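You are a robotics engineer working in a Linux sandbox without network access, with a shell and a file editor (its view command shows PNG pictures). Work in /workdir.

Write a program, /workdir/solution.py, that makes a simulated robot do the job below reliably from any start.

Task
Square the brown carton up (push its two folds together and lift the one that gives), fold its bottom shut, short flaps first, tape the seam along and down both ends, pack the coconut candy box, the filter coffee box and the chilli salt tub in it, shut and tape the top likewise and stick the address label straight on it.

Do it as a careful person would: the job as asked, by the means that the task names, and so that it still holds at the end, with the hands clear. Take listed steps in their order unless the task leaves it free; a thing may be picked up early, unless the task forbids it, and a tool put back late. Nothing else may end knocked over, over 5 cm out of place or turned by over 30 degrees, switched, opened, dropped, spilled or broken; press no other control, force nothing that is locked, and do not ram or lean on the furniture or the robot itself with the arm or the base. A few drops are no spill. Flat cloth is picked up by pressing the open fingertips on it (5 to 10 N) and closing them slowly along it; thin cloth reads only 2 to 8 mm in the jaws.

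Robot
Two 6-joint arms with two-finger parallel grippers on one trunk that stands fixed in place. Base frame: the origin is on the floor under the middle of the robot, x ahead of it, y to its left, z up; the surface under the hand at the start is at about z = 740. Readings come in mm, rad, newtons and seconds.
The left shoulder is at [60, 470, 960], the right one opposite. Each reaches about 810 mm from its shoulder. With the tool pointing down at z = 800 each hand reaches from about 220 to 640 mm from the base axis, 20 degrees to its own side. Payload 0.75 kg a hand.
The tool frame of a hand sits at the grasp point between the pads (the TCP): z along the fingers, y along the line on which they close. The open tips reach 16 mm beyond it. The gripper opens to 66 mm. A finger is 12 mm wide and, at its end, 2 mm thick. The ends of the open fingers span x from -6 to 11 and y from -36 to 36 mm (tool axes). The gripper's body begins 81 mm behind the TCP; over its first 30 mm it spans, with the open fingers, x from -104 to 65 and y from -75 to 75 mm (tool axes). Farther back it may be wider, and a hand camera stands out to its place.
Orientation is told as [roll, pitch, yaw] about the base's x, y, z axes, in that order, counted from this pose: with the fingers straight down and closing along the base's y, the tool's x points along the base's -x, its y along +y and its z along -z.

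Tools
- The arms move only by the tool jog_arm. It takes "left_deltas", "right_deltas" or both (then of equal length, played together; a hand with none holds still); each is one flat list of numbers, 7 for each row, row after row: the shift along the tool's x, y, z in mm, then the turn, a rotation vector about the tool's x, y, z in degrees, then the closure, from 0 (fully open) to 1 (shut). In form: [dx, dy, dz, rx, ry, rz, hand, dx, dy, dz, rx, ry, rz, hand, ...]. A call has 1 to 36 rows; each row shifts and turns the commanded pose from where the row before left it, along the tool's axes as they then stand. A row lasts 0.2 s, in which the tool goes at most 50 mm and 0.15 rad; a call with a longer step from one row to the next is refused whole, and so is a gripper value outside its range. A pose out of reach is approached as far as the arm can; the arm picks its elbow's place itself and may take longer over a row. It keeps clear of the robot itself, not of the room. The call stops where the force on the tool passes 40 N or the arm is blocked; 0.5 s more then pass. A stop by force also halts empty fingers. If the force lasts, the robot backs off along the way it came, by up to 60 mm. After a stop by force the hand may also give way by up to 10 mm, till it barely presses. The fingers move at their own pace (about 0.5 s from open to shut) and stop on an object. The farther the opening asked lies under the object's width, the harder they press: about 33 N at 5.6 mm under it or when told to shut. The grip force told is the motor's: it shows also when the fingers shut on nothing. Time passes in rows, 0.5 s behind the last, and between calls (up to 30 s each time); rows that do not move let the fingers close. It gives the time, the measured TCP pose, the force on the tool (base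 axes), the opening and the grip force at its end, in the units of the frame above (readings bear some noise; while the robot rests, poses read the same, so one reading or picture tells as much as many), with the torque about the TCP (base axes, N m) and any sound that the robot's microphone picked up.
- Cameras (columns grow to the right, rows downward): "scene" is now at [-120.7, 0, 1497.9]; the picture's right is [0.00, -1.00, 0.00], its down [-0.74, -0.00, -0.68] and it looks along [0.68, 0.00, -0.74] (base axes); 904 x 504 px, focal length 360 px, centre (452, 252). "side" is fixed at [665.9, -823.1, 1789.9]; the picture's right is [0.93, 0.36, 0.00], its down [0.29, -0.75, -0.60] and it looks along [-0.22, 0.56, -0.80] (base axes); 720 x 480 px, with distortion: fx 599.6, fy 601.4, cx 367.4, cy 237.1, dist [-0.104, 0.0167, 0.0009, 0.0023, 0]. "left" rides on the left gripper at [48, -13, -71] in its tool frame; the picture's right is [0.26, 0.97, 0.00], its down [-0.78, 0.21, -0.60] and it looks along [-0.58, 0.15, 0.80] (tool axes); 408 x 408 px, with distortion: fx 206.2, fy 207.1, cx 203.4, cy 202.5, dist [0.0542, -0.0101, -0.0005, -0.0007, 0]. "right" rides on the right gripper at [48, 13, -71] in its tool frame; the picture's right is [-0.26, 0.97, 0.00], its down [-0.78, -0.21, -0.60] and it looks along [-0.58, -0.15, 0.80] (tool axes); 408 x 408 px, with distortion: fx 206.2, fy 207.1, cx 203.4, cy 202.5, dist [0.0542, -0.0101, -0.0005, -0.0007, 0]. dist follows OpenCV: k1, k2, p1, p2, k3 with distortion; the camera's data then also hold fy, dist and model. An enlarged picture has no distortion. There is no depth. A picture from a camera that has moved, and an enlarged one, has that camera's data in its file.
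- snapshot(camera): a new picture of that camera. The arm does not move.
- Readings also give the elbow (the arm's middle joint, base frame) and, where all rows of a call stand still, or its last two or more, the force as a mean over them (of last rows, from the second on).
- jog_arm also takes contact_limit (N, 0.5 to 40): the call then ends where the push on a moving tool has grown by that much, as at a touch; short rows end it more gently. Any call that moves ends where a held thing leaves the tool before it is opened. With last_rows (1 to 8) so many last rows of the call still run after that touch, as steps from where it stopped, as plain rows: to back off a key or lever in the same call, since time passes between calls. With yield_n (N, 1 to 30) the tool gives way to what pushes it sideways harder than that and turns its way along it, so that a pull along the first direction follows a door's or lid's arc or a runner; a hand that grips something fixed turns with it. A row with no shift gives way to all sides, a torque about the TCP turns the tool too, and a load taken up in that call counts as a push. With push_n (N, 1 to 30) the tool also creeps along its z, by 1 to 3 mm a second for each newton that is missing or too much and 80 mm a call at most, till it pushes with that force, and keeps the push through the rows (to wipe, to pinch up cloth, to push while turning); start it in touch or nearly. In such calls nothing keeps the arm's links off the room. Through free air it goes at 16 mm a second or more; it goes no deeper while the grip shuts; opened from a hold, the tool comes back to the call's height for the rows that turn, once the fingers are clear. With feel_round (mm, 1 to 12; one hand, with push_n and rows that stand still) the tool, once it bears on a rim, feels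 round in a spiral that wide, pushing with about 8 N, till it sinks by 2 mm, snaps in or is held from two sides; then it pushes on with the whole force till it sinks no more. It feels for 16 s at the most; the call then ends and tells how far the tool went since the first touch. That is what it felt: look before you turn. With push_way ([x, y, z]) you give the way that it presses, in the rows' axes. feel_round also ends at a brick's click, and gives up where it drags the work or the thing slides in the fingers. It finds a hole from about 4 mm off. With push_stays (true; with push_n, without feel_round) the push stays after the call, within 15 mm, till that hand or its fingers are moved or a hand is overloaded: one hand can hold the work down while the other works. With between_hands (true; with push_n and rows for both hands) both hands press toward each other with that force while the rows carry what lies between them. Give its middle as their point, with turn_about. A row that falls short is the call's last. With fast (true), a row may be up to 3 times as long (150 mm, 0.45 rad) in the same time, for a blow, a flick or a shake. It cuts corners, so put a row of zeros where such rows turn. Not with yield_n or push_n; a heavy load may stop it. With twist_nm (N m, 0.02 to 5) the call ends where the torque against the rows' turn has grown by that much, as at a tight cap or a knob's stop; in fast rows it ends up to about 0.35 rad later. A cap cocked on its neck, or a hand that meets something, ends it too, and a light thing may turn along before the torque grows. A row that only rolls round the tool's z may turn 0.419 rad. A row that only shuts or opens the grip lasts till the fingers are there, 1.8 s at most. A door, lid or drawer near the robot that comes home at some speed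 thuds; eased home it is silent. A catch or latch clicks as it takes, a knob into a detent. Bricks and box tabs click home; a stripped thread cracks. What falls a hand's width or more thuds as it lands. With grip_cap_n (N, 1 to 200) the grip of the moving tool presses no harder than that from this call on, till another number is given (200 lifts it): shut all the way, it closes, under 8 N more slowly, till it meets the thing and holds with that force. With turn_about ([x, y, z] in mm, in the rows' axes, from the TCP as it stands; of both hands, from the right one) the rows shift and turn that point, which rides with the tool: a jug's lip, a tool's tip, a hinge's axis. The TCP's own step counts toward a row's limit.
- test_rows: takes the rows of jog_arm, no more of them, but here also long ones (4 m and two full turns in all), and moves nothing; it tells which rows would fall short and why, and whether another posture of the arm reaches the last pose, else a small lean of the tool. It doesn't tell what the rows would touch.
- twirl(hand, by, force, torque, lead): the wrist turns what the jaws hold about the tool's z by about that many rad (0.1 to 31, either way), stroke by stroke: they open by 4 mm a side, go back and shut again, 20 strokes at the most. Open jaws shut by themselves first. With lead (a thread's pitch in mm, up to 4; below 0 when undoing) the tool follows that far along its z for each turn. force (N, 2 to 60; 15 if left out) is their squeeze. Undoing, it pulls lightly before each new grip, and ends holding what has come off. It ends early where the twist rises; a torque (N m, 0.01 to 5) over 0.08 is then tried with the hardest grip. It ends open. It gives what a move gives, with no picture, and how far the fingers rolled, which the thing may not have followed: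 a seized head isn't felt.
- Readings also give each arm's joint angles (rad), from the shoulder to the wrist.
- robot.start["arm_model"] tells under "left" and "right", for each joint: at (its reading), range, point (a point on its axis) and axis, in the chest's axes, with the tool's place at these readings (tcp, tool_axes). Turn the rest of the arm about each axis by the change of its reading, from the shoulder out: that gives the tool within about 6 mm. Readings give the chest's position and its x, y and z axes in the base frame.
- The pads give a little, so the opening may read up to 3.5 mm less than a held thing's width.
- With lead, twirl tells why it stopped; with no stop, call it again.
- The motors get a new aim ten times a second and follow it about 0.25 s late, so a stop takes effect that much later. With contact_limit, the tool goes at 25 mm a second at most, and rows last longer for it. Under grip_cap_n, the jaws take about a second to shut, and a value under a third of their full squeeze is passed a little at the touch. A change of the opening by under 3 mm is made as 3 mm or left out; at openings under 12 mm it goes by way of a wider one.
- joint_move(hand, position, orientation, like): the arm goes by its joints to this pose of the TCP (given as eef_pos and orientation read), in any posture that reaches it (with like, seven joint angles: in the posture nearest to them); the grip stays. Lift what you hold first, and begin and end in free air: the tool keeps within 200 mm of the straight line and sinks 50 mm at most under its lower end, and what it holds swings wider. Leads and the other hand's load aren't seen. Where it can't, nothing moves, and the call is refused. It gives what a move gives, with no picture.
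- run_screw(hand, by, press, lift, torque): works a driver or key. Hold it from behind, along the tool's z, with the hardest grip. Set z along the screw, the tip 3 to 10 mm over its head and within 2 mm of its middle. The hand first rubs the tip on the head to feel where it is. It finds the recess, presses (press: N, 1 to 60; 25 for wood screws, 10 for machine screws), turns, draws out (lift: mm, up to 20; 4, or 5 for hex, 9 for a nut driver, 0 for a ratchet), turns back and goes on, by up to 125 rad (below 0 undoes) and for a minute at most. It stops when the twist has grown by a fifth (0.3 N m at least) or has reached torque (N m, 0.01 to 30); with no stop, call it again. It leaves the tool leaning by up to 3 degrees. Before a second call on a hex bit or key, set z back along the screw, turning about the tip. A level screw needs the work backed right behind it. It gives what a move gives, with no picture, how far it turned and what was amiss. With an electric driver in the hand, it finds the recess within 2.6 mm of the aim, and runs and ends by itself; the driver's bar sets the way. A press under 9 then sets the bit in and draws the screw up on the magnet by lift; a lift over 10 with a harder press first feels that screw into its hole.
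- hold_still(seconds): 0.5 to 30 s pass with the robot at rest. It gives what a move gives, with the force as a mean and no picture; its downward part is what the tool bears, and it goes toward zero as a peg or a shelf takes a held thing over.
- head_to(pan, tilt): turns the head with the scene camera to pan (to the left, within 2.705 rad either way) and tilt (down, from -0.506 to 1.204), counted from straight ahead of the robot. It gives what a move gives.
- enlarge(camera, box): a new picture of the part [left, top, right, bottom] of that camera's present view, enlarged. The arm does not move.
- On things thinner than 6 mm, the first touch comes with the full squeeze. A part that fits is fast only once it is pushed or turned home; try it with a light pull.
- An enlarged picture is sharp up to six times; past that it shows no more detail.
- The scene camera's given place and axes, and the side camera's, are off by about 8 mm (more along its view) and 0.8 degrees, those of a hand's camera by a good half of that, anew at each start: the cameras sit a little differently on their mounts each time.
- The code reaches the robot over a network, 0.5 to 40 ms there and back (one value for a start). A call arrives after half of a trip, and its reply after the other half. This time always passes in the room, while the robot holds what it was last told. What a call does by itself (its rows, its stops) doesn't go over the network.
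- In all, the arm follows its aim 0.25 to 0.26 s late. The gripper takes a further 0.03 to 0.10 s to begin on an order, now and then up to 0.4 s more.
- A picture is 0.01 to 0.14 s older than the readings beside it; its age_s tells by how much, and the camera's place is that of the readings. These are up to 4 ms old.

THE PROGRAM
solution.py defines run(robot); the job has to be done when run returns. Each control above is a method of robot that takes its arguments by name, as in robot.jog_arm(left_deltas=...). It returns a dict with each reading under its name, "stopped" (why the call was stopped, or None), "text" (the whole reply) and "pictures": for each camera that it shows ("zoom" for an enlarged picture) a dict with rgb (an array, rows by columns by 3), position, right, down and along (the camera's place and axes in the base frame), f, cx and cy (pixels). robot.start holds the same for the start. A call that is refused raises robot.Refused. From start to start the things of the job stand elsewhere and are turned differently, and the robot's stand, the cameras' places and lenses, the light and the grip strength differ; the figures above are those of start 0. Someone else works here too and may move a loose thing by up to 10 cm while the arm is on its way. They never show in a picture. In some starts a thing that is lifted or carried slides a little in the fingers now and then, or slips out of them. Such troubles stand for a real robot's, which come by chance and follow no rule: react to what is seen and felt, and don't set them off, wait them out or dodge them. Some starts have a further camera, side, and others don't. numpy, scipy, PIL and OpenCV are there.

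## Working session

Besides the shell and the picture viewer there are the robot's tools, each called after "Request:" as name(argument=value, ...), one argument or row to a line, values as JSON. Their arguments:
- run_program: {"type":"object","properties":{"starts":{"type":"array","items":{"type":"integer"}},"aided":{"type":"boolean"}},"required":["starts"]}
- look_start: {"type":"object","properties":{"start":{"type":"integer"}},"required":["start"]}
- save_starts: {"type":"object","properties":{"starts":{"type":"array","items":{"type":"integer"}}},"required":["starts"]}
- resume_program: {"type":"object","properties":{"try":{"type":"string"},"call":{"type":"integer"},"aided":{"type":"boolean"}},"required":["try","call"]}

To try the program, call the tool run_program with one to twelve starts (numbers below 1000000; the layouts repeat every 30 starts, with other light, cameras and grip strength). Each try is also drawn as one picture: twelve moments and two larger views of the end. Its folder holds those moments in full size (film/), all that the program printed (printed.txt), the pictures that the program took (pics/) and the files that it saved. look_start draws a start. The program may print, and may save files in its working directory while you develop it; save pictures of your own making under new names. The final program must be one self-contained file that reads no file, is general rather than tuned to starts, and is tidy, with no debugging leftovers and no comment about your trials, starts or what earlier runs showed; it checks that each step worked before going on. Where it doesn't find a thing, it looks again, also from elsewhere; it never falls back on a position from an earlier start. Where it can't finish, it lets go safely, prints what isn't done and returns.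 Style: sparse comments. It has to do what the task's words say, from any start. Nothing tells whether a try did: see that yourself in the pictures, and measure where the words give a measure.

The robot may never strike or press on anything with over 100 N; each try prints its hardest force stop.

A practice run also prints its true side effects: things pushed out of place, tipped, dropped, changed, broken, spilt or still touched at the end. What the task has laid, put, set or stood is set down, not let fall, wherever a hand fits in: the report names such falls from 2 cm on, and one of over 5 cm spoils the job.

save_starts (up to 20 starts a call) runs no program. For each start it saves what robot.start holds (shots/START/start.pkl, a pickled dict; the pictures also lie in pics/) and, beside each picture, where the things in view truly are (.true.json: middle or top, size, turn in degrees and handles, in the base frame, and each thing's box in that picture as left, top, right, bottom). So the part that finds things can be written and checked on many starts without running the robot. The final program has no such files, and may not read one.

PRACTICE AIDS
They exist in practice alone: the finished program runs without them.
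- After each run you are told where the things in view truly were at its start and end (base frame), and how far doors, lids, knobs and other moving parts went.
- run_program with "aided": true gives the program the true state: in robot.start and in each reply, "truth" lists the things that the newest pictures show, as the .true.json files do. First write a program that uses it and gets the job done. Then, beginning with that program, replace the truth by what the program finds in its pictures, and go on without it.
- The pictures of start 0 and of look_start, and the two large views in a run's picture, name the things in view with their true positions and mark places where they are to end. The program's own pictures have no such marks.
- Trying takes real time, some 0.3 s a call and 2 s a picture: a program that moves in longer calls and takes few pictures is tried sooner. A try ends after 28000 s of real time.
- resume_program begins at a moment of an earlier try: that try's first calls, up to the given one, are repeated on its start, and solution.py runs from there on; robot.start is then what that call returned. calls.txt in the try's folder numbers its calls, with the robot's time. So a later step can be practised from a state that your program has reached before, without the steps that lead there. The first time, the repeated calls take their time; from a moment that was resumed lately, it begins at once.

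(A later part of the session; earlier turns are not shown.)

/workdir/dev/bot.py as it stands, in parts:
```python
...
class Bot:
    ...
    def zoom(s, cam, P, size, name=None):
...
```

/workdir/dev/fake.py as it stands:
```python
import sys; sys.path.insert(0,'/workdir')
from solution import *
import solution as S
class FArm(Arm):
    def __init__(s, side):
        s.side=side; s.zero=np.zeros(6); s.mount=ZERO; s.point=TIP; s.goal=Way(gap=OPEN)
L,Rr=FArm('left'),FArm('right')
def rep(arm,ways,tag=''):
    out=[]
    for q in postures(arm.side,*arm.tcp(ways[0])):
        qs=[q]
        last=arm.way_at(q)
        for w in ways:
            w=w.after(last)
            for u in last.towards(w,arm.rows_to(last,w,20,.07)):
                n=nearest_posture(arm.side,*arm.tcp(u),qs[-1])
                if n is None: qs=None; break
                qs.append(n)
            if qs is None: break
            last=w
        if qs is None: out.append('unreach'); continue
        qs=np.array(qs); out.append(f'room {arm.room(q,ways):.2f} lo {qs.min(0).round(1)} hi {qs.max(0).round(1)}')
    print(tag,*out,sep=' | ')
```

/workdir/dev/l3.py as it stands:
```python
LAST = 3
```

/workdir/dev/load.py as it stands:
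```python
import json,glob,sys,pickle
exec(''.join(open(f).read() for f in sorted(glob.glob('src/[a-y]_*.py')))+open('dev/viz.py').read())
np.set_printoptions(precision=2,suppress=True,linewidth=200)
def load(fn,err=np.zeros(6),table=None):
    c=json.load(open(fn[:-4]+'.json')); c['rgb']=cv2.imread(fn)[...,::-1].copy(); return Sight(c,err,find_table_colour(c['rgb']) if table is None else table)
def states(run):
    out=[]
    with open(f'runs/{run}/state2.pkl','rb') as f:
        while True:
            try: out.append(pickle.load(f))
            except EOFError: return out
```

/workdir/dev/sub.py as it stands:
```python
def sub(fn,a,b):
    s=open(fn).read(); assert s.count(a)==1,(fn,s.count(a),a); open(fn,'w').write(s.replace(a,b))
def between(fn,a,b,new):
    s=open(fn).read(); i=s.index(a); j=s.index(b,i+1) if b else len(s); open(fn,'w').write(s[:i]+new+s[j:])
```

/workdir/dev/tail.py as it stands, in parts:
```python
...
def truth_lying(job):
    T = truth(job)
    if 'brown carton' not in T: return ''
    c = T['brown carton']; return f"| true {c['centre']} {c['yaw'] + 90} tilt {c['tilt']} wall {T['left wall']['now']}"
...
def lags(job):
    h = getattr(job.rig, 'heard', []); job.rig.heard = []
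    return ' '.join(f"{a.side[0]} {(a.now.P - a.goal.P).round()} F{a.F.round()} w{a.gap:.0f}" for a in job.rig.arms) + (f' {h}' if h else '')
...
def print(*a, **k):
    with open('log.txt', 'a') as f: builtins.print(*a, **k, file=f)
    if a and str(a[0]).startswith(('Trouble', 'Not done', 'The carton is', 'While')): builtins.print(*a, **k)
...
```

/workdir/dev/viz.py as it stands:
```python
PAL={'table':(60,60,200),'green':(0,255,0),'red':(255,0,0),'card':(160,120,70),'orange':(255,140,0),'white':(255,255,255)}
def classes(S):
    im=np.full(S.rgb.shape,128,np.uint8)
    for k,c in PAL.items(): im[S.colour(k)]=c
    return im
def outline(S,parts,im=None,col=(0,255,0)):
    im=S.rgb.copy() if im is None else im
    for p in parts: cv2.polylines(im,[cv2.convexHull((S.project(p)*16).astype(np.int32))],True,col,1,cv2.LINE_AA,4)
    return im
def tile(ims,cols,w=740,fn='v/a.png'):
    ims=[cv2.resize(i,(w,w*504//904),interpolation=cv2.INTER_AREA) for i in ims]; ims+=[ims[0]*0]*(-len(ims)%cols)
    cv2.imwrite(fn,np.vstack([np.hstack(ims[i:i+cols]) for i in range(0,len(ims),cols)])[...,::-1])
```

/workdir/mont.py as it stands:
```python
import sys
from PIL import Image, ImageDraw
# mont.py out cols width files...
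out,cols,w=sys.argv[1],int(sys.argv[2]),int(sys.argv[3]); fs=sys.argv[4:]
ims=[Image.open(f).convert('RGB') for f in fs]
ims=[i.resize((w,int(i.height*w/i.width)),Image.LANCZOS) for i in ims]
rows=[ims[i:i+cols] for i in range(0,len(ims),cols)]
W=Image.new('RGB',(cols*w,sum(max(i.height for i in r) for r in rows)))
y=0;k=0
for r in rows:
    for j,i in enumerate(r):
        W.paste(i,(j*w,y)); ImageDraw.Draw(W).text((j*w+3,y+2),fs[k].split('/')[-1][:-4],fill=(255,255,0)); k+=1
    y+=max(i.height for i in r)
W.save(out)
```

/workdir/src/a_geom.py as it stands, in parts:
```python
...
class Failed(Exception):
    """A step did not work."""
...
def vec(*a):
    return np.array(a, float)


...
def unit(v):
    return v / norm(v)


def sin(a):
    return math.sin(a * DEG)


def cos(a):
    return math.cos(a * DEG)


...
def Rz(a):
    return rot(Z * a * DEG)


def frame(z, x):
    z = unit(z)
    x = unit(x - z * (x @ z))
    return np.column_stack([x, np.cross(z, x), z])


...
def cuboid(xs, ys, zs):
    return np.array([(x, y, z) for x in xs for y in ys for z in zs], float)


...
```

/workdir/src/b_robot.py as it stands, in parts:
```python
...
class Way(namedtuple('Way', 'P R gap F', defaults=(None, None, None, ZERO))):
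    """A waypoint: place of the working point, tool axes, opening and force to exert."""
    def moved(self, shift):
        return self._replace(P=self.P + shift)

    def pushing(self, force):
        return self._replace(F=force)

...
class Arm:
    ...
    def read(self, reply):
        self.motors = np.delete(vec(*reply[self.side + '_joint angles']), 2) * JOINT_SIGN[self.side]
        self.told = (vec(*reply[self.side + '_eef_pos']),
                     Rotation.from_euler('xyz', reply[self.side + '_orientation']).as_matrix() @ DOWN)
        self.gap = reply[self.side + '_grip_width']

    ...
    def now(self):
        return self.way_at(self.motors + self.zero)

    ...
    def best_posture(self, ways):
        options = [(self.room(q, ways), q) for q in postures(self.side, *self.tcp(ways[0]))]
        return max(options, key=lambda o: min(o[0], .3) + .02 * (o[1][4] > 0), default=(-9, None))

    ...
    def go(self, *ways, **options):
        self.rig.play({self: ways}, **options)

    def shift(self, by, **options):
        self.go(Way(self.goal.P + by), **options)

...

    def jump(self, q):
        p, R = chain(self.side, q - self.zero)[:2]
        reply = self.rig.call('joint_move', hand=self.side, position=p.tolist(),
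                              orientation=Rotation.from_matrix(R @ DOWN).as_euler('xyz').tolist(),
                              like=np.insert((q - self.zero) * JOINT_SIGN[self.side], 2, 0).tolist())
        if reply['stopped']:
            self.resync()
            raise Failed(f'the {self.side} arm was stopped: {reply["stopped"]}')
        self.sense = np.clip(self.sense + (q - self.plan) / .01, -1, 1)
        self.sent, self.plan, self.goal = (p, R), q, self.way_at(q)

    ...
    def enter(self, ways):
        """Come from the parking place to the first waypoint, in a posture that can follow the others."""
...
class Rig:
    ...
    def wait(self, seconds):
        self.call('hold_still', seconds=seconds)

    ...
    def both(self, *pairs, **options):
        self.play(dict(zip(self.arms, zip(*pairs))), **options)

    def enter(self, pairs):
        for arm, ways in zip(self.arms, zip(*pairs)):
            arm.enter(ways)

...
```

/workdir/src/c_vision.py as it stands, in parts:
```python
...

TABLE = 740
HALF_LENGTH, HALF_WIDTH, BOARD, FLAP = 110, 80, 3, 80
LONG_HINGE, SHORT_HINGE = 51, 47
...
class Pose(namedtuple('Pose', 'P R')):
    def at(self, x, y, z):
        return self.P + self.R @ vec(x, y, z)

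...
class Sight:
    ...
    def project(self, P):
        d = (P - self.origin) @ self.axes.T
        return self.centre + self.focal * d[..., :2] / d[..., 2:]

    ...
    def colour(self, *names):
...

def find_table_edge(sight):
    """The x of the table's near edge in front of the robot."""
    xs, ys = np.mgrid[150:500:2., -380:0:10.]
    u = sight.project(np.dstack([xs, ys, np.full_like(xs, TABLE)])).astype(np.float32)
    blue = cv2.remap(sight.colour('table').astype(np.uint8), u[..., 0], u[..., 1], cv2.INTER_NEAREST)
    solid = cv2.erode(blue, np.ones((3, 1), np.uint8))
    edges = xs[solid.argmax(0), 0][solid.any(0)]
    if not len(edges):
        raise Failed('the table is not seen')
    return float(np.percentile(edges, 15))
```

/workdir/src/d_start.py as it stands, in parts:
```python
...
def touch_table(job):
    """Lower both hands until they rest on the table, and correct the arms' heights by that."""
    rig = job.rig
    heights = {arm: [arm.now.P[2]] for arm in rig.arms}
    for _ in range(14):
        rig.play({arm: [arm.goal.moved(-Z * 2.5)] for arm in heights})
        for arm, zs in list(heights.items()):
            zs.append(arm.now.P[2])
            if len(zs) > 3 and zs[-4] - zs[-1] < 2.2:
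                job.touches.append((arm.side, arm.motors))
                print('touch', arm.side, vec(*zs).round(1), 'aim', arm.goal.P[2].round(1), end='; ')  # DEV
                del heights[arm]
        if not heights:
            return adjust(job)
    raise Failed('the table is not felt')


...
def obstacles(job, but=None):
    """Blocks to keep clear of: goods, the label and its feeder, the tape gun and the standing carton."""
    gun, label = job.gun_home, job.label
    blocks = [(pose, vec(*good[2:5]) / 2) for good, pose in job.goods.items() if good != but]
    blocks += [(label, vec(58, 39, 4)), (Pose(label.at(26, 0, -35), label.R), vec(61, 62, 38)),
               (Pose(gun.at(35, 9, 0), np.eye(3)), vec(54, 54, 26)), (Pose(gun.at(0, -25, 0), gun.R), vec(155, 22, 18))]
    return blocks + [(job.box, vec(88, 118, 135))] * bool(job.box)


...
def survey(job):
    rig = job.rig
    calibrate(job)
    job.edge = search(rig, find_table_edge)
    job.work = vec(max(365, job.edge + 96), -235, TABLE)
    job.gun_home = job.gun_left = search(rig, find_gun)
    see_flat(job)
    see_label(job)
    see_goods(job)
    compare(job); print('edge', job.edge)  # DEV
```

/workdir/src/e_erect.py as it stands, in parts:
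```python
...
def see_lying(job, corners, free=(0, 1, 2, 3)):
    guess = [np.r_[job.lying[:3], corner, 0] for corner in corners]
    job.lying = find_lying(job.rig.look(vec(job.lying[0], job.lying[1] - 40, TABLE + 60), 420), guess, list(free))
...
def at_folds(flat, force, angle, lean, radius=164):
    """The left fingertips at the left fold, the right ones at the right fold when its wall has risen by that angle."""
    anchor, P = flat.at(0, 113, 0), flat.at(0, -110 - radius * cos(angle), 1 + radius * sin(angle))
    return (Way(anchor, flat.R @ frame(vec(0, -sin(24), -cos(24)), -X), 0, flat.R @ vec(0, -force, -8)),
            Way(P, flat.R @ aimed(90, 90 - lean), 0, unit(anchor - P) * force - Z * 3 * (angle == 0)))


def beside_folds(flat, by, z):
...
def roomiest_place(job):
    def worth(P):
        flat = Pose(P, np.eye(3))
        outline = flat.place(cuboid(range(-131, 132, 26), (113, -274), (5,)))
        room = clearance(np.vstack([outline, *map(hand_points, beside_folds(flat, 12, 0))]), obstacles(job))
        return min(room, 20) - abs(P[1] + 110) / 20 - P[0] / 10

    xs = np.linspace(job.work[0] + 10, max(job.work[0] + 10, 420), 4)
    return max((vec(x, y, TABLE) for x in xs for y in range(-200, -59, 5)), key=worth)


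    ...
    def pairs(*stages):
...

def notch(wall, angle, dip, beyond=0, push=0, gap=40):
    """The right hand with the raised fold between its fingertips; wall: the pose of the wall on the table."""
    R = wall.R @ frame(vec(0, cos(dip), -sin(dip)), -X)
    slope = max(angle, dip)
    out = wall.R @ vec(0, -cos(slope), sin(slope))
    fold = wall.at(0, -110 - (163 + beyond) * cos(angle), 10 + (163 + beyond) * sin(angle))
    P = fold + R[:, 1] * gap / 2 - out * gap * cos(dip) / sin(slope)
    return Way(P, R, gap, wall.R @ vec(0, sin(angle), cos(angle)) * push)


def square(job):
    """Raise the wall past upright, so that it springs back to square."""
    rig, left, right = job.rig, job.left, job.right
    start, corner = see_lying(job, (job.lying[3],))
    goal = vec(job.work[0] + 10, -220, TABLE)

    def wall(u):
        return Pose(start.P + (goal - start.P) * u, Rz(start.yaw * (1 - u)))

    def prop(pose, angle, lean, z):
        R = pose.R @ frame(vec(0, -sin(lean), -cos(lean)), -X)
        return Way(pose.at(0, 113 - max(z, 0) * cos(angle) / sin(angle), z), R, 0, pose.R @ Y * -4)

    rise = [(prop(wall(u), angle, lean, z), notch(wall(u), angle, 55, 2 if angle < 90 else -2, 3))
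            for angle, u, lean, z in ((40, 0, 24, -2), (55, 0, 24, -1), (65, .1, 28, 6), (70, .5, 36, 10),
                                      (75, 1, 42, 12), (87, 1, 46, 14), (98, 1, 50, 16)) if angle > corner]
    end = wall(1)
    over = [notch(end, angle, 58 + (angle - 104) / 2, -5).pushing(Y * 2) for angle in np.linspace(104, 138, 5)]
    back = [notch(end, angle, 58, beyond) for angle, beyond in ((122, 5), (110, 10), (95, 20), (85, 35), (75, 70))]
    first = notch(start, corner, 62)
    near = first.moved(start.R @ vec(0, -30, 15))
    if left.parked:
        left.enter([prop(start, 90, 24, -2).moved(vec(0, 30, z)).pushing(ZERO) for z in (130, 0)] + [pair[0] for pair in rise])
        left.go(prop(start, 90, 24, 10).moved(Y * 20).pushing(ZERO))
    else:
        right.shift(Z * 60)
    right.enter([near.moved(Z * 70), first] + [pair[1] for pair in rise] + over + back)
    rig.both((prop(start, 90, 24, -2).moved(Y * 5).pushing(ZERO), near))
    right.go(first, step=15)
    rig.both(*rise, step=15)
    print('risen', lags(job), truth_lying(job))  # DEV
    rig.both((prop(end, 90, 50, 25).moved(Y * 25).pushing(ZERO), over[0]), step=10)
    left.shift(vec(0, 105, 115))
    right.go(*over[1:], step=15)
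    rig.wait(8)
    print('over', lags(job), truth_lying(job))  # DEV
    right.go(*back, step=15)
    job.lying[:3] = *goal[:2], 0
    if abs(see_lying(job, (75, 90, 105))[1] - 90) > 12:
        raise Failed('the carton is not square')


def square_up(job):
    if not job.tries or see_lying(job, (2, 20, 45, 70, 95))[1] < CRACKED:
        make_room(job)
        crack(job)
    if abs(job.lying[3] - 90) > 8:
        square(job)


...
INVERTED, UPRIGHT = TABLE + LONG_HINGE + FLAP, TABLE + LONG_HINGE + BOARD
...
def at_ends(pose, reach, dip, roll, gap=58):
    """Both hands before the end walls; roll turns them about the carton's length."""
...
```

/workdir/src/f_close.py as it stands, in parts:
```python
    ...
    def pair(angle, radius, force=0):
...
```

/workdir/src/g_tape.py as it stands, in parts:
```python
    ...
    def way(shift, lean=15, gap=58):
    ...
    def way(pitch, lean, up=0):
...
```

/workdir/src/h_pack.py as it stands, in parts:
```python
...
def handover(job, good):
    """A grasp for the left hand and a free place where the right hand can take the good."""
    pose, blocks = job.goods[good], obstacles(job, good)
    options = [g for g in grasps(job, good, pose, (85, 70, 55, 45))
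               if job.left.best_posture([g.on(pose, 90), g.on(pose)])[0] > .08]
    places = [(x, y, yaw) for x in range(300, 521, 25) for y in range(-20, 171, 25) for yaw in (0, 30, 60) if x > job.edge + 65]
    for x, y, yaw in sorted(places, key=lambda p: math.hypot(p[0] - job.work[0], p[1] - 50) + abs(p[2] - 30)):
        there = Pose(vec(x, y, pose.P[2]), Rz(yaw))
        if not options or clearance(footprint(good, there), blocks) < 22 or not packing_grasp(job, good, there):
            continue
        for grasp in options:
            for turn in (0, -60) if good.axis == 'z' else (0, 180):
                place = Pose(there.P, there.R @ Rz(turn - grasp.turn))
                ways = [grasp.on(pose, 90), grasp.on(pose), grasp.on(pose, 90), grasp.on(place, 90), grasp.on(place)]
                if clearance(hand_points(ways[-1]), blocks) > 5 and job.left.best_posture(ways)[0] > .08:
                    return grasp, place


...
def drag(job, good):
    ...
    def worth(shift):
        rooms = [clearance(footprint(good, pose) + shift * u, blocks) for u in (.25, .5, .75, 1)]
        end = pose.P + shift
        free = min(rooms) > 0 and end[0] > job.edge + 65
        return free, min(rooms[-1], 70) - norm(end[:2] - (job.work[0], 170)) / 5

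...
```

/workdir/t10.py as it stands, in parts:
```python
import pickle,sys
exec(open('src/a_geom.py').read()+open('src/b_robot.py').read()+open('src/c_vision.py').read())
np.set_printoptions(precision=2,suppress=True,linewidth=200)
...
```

```bash
cd /workdir; grep -h "touch" runs/071_*/log.txt | cut -c1-330; sed -n 982p runs/071_start11/solution.py; grep -h edge runs/071_*/log.txt; tail -9 runs/071_start17/log.txt | cut -c1-200; python3 mont.py v/a.png 3 500 runs/071_start127/pics/051_zoom.png runs/071_start11/fail88c.png runs/071_start114/fail90c.png runs/071_start0/fail118c.png runs/071_start0/fail173c.png runs/071_start0/fail213i.png
```

```text
q1.00 q1.00 touch left [756.9 755.6 754.7 753.3 753.2 751.5 751.4] aim 737.0; touch right [752.6 749.5 746.6 743.2 743.1 742.8 742.4] aim 738.0; cal 28 0.64 [0.8 -2.2 1] [0.5 0 -0.4 -3.7 -3.1 -0.6] [-1.4 -3.1 -9.3] [0.1 0.3 2.1 -3.3 -0.7 -4.6] [0.9 3.4 4.6]
q1.00 q1.00 touch left [751.2 748.6 743.5 743 743 743.8] aim 739.5; touch right [750.9 748.5 745.6 744.4 744.3 744] aim 740.5; cal 29 0.71 [0.4 2.8 0.5] [0.1 -0.3 0 -2.5 -1.7 -0.5] [-1.2 1.3 -1.8] [-0.1 -0.3 0.5 -0.9 1.3 -0.4] [1.8 -1.2 -1.3]
q1.00 q1.00 touch right [752 748.7 746.3 745.1 744.3 744.1 743.8] aim 738.0; touch left [750.2 747.8 744.3 743.7 739.3 738.3 739.2 739.2] aim 734.5; cal 26 0.68 [4.3 1.2 -11.9] [0.3 -0.4 0.5 -0.3 -0.9 -1.3] [0 1.4 -0.8] [-2.3 0.1 -0.7 6.4 0.6 -1.7] [1 -0.4 -2.5]
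q1.00 q1.00 touch left [749.1 746.6 744.6 740.8 740.4 739.6 739.7] aim 737.0; touch right [751.4 748 747 744.2 742.1 741.8 741.8 741.9] aim 735.5; cal 28 0.77 [-7.3 1.5 6.8] [-1 0.1 0.4 2.8 -1 1.6] [0.1 -2.3 0.8] [0.1 -0.3 0.5 -0.5 -1.3 -0.6] [-0.4 0.6 -0.6]
q1.00 q1.00 touch right [752.4 749.5 746.2 745.1 745.3 745] aim 740.5; touch left [752 748 745.3 743.2 740.6 739 738.9 738.9] aim 734.5; cal 28 0.84 [-5.2 2.4 -4.3] [0.5 0 0 -1.7 0.8 -4.9] [0.6 1.1 -3.5] [-0.1 -0.3 0.3 0.7 0 -1.9] [0.1 -2.5 -1.5]
    rig.both(beside_folds(flat, 12, 2), [way.pushing(-Z * 4) for way in beside_folds(flat, 12, 0)],
edge 224.0
edge 298.0
edge 254.0
edge 482.0
edge 254.0
edge 250.0
q1.00 lying [376.5 -208.5 0 91.5 0] | true [372.0, -209.0, 742.0] 0.0 tilt 0 wall 91.4
MARK square_up 119 t 142
q1.00 lying [376 -208.5 0 91.5 0] | true [372.0, -209.0, 742.0] 0.0 tilt 0 wall 91.4
q1.00 lying [376 -208.5 0 91.5 0] | true [372.0, -209.0, 742.0] 0.0 tilt 0 wall 91.4
squeeze l [4 2 -2] F[-6 25 6] w58 r [1 -2 -2] F[4 -22 -4] w58 | true [374 -206 824] 0.0 tilt 0 wall 89.9 bot [0, 0, 1, 0] top [0, 0, 0, 0]
rolled l [2 3 -7] F[-12 29 2] w58 r [0 -1 0] F[-5 -16 3] w58 | true [367 -235 960] -1.0 tilt 90 wall 90.8 bot [0, 0, 1, 0] top [0, 0, 0, 0]
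down l [3 2 3] F[-11 30 8] w58 r [0 -2 4] F[-4 -17 10] w58 | true [368 -235 871] -1.0 tilt 90 wall 91.3 bot [0, 0, 1, 0] top [0, 0, 0, 0]
box [373 -235.5 -2.2 91.5] 0.99 | true [368 -236 871] -1.0 tilt 90 wall 91.4 bot [0, 0, 1, 0] top [1, 0, -1, 0]
MARK stand 145 t 177
```

View /workdir/v/a.png

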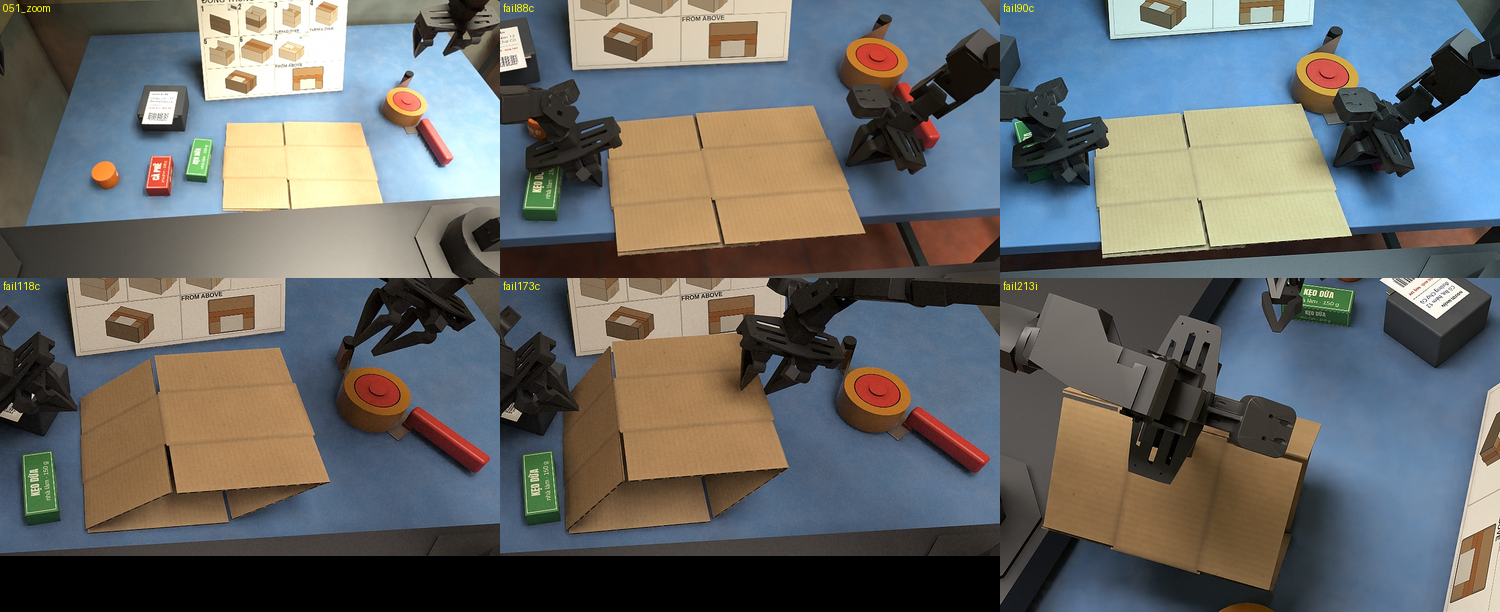

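```bash
cd /workdir; ls runs/071_start0/pics/*zoom.png | sed -n '44,60p' | tr '\n' ' '; ls runs/071_start0/film; python3 mont.py v/a.png 2 750 runs/071_start0/fail213c.png runs/071_start0/pics/20[0-3]_zoom.png
```

```text
runs/071_start0/pics/195_zoom.png runs/071_start0/pics/200_zoom.png runs/071_start0/pics/202_zoom.png runs/071_start0/pics/223_zoom.png runs/071_start0/pics/226_zoom.png runs/071_start0/pics/236_zoom.png runs/071_start0/pics/237_zoom.png runs/071_start0/pics/240_zoom.png runs/071_start0/pics/246_zoom.png runs/071_start0/pics/247_zoom.png runs/071_start0/pics/250_zoom.png runs/071_start0/pics/256_zoom.png runs/071_start0/pics/257_zoom.png 00_0s.png
01_36s.png
02_67s.png
03_99s.png
04_125s.png
05_151s.png
06_179s.png
07_202s.png
08_234s.png
09_253s.png
10_273s.png
11_287s.png
```

View /workdir/v/a.png

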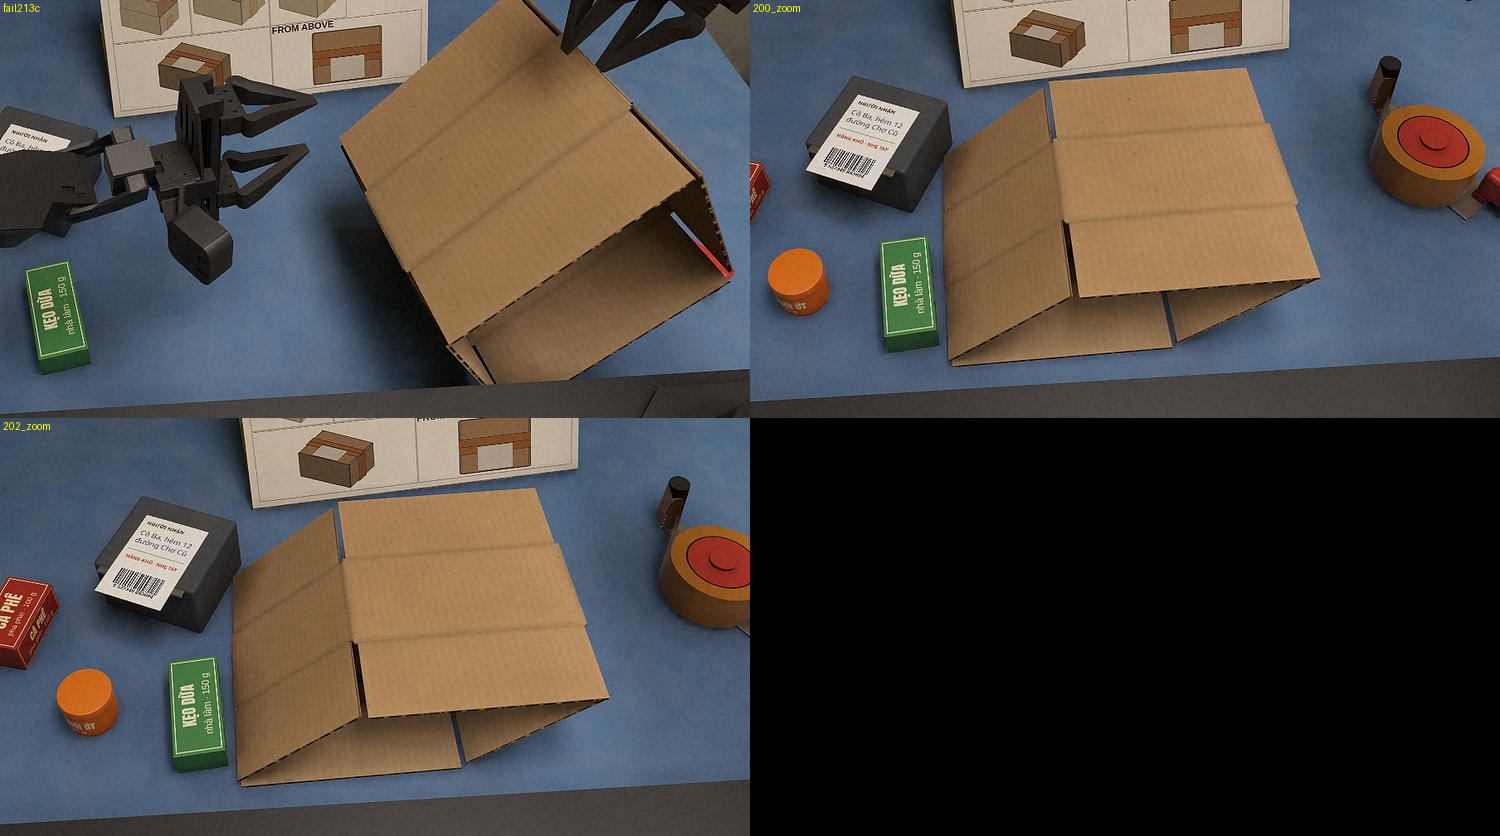

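```bash
cd /workdir; cat > /tmp/e.py <<'E'
exec(open('dev/sub.py').read())
f='src/c_vision.py'
between(f,"def find_table_edge(",None,'''def find_table_edge(sight):
    """The x of the table's near edge where the carton is worked on; the blue rim below it shows 20 mm nearer."""
    xs, ys = np.mgrid[150:450:2., -620:350:10.]
    u = sight.project(np.dstack([xs, ys, np.full_like(xs, TABLE)])).astype(np.float32)
    blue = cv2.remap(sight.colour('table').astype(np.uint8), u[..., 0], u[..., 1], cv2.INTER_NEAREST)
    solid = cv2.erode(blue, np.ones((5, 1), np.uint8))
    seen = solid.any(0)
    if seen.sum() < 20:
        raise Failed('the table is not seen')
    lines = [xs[solid.argmax(0), 0][seen] - slope * (ys[0, seen] - WORK_Y) for slope in np.linspace(-.2, .2, 41)]
    edges = max(lines, key=lambda e: (np.abs(e - np.percentile(e, 25)) < 4).sum())
    return float(np.percentile(edges, 25)) + 16
''')
sub(f,"TABLE = 740\n","TABLE, WORK_Y = 740, -235\n")
f='src/d_start.py'
sub(f,"vec(max(365, job.edge + 96), -235, TABLE)","vec(np.clip(job.edge + 90, 365, 410), WORK_Y, TABLE)")
sub(f,"""                job.touches.append((arm.side, arm.motors))
""","""                job.touches += [(arm.side, arm.motors)] * bool(zs[-1] < TABLE + 8.5)
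""")
sub(f,"""               (Pose(gun.at(35, 9, 0), np.eye(3)), vec(54, 54, 26)), (Pose(gun.at(0, -25, 0), gun.R), vec(155, 22, 18))]
""","""               (Pose(gun.at(0, -25, 0), gun.R), vec(155, 22, 18))]
    blocks += [(Pose(gun.at(35, 9, 0), Rz(a)), vec(54, 22, 26)) for a in (0, 45, 90, 135)]
""")
f='src/e_erect.py'
sub(f,"flat.R @ vec(0, -force, -8)),","flat.R @ vec(0, -force, -6)),")
sub(f,"unit(anchor - P) * force - Z * 3 * (angle == 0)))","unit(anchor - P) * force))")
sub(f,"""        return min(room, 20) - abs(P[1] + 110) / 20 - P[0] / 10

    xs = np.linspace(job.work[0] + 10, max(job.work[0] + 10, 420), 4)
""","""        return min(room, 20) - abs(P[1] + 130) / 20 - abs(P[0] - job.work[0] - 10) / 10

    xs = np.arange(max(335, job.edge + 80), 425, 10)
""")
sub(f,"range(-200, -59, 5)","range(-220, -59, 5)")
sub(f,"""    rig.both(beside_folds(flat, 12, 2), [way.pushing(-Z * 4) for way in beside_folds(flat, 12, 0)],
             *pairs((0, 0, 28), (10, 0, 28)), step=4)
""","""    rig.both(beside_folds(flat, 12, 2.5), beside_folds(flat, -2, 2), *pairs((10, 0, 28)), step=4)
""")
sub(f,"beyond=0, push=0, gap=40):","beyond=0, push=0, gap=56):")
between(f,"def square(job):","def square_up(",'''def square(job):
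    """Raise the wall past upright, so that it springs back to square."""
    rig, left, right = job.rig, job.left, job.right
    start, corner = see_lying(job, (job.lying[3],))
    goal = vec(job.work[0] + 10, WORK_Y - 5, TABLE)

    def wall(u):
        return Pose(start.P + (goal - start.P) * u, Rz(start.yaw * (1 - u)))

    def prop(u, angle, lean, z, away=0):
        R = wall(u).R @ frame(vec(0, -sin(lean), -cos(lean)), -X)
        return Way(wall(u).at(0, 113 + away - z * cos(angle) / sin(angle), z), R, 0, wall(u).R @ Y * -3 * (not away))

    stages = (40, 0, 24, 2), (55, 0, 24, 2), (66, 0, 28, 6), (68, 1, 28, 9), (76, 1, 38, 14), (90, 1, 45, 20)
    rise = [(prop(u, angle, lean, z), notch(wall(u), angle, 55, 0, 2)) for angle, u, lean, z in stages if angle > min(corner, 60)]
    over = [notch(wall(1), angle, 55 + (angle - 90) / 3) for angle in np.linspace(100, 136, 5)]
    back = [notch(wall(1), angle, 58, beyond) for angle, beyond in ((122, 5), (110, 10), (95, 20), (85, 35), (75, 70))]
    first = notch(start, corner, 62)
    near = first.moved(start.R @ vec(0, -30, 15))
    if left.parked:
        left.enter([prop(0, 90, 24, 130, 40), prop(0, 90, 24, 10, 25)] + [pair[0] for pair in rise])
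        left.go(prop(0, 90, 24, 10, 25))
    else:
        right.shift(Z * 60)
    right.enter([near.moved(Z * 70), first] + [pair[1] for pair in rise] + over + back)
    rig.both((prop(0, 90, 24, 2, 3), near))
    right.go(first, step=15)
    rig.both(*rise, step=15)
    print('risen', lags(job), truth_lying(job))  # DEV
    drop = right.bear_down(4)
    print('drop', drop, lags(job))  # DEV
    rig.both((prop(1, 90, 45, 40, 25), over[0].moved(drop)), step=10)
    left.shift(vec(0, 105, 115))
    right.go(*[way.moved(drop) for way in over[1:]], step=15)
    rig.wait(8)
    print('over', lags(job), truth_lying(job))  # DEV
    right.go(*back, step=15)
    job.lying[:3] = *goal[:2], 0
    if abs(see_lying(job, (45, 75, 90, 105))[1] - 90) > 12:
        raise Failed('the carton is not square')


''')
f='src/b_robot.py'
sub(f,"""    def jump(self, q):""",'''    def bear_down(self, depth):
        """Sink until the hand is held up by that much; gives the shift."""
        start = self.goal.P
        for _ in range(7):
            missing = depth - (self.now.P[2] - self.goal.P[2])
            if missing < 1:
                break
            self.shift(-Z * min(missing, 4))
        return self.goal.P - start

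    def jump(self, q):''')
sub('src/h_pack.py',"end[0] > job.edge + 65","end[0] > job.edge + 50")
sub('src/h_pack.py',"if x > job.edge + 65]","if x > job.edge + 50]")
E
python3 /tmp/e.py; ./mk3.sh dev/l3.py
cat > /tmp/c7.py <<'E'
exec(open('dev/load.py').read())
for r in ('0','17','26','127','11','114'):
    fn=sorted(glob.glob(f'runs/071_start{r}/pics/*zoom.png'))[16]; S=load(fn); print(r,find_table_edge(S),end='; ')
E
python3 /tmp/c7.py
cat > /tmp/t2.py <<'E'
exec(open('dev/fake.py').read())
for x in (335,375,420,460,500):
  o=[]
  for y in (-130,-180,-235,-280,-330):
    start=vec(x,y,863); end=vec(min(x,410)+40,-235,INVERTED)
    held=lambda u,reach=112,up=0: at_ends(Pose(start+(end-start)*u+Z*up,np.eye(3)),reach,5,90*u-90)
    ps=[held(0,175,120),held(0,140)]+[held(0,up=60)]+[held(u,up=90) for u in np.linspace(0,1,7)[1:]]+[held(1,170,40)]
    o.append(tuple(round(float(a.best_posture(w)[0]),2) for a,w in zip((L,Rr),zip(*ps))))
  print(x,o)
E
python3 /tmp/t2.py
```

```text
0 243.35; 17 259.5; 26 289.35; 127 238.625; 11 339.55; 114 274.55; 
```

```bash
cd /workdir; rm -f log.txt; sed -i 's/^import solution as S$/import solution as S\nfrom builtins import print/' dev/fake.py; python3 /tmp/t2.py; cat > /tmp/c7.py <<'E'
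exec(open('dev/load.py').read())
ims=[]
for r in ('0','17','26','11'):
    st=states(f'071_start{r}')[0][2]
    fn=sorted(glob.glob(f'runs/071_start{r}/pics/*zoom.png'))[16]; S=load(fn,st[1]['camera_error']); e=find_table_edge(S); print(r,e,end='; ')
    ims.append(outline(S,[cuboid((e,e+1),(-345,-125),(740,))],col=(255,0,0))[200:420,300:694])
tile(ims,2,500)
E
python3 /tmp/c7.py
```

```text
335 [(0.49, 0.12), (0.44, 0.12), (0.37, 0.02), (0.29, -0.06), (0.19, -0.15)]
375 [(0.43, 0.11), (0.4, 0.11), (0.32, 0.03), (0.24, -0.05), (0.13, -0.14)]
420 [(0.34, 0.1), (0.34, 0.1), (0.25, 0.04), (0.17, -0.04), (0.03, -0.13)]
460 [(0.33, 0.1), (0.27, 0.1), (0.18, 0.05), (0.08, -0.03), (-9.0, -0.12)]
500 [(0.26, 0.1), (0.19, 0.1), (0.08, 0.06), (-0.05, -0.02), (-9.0, -0.11)]
0 241.3; 17 272.0; 26 267.95; 11 316.75; 
```

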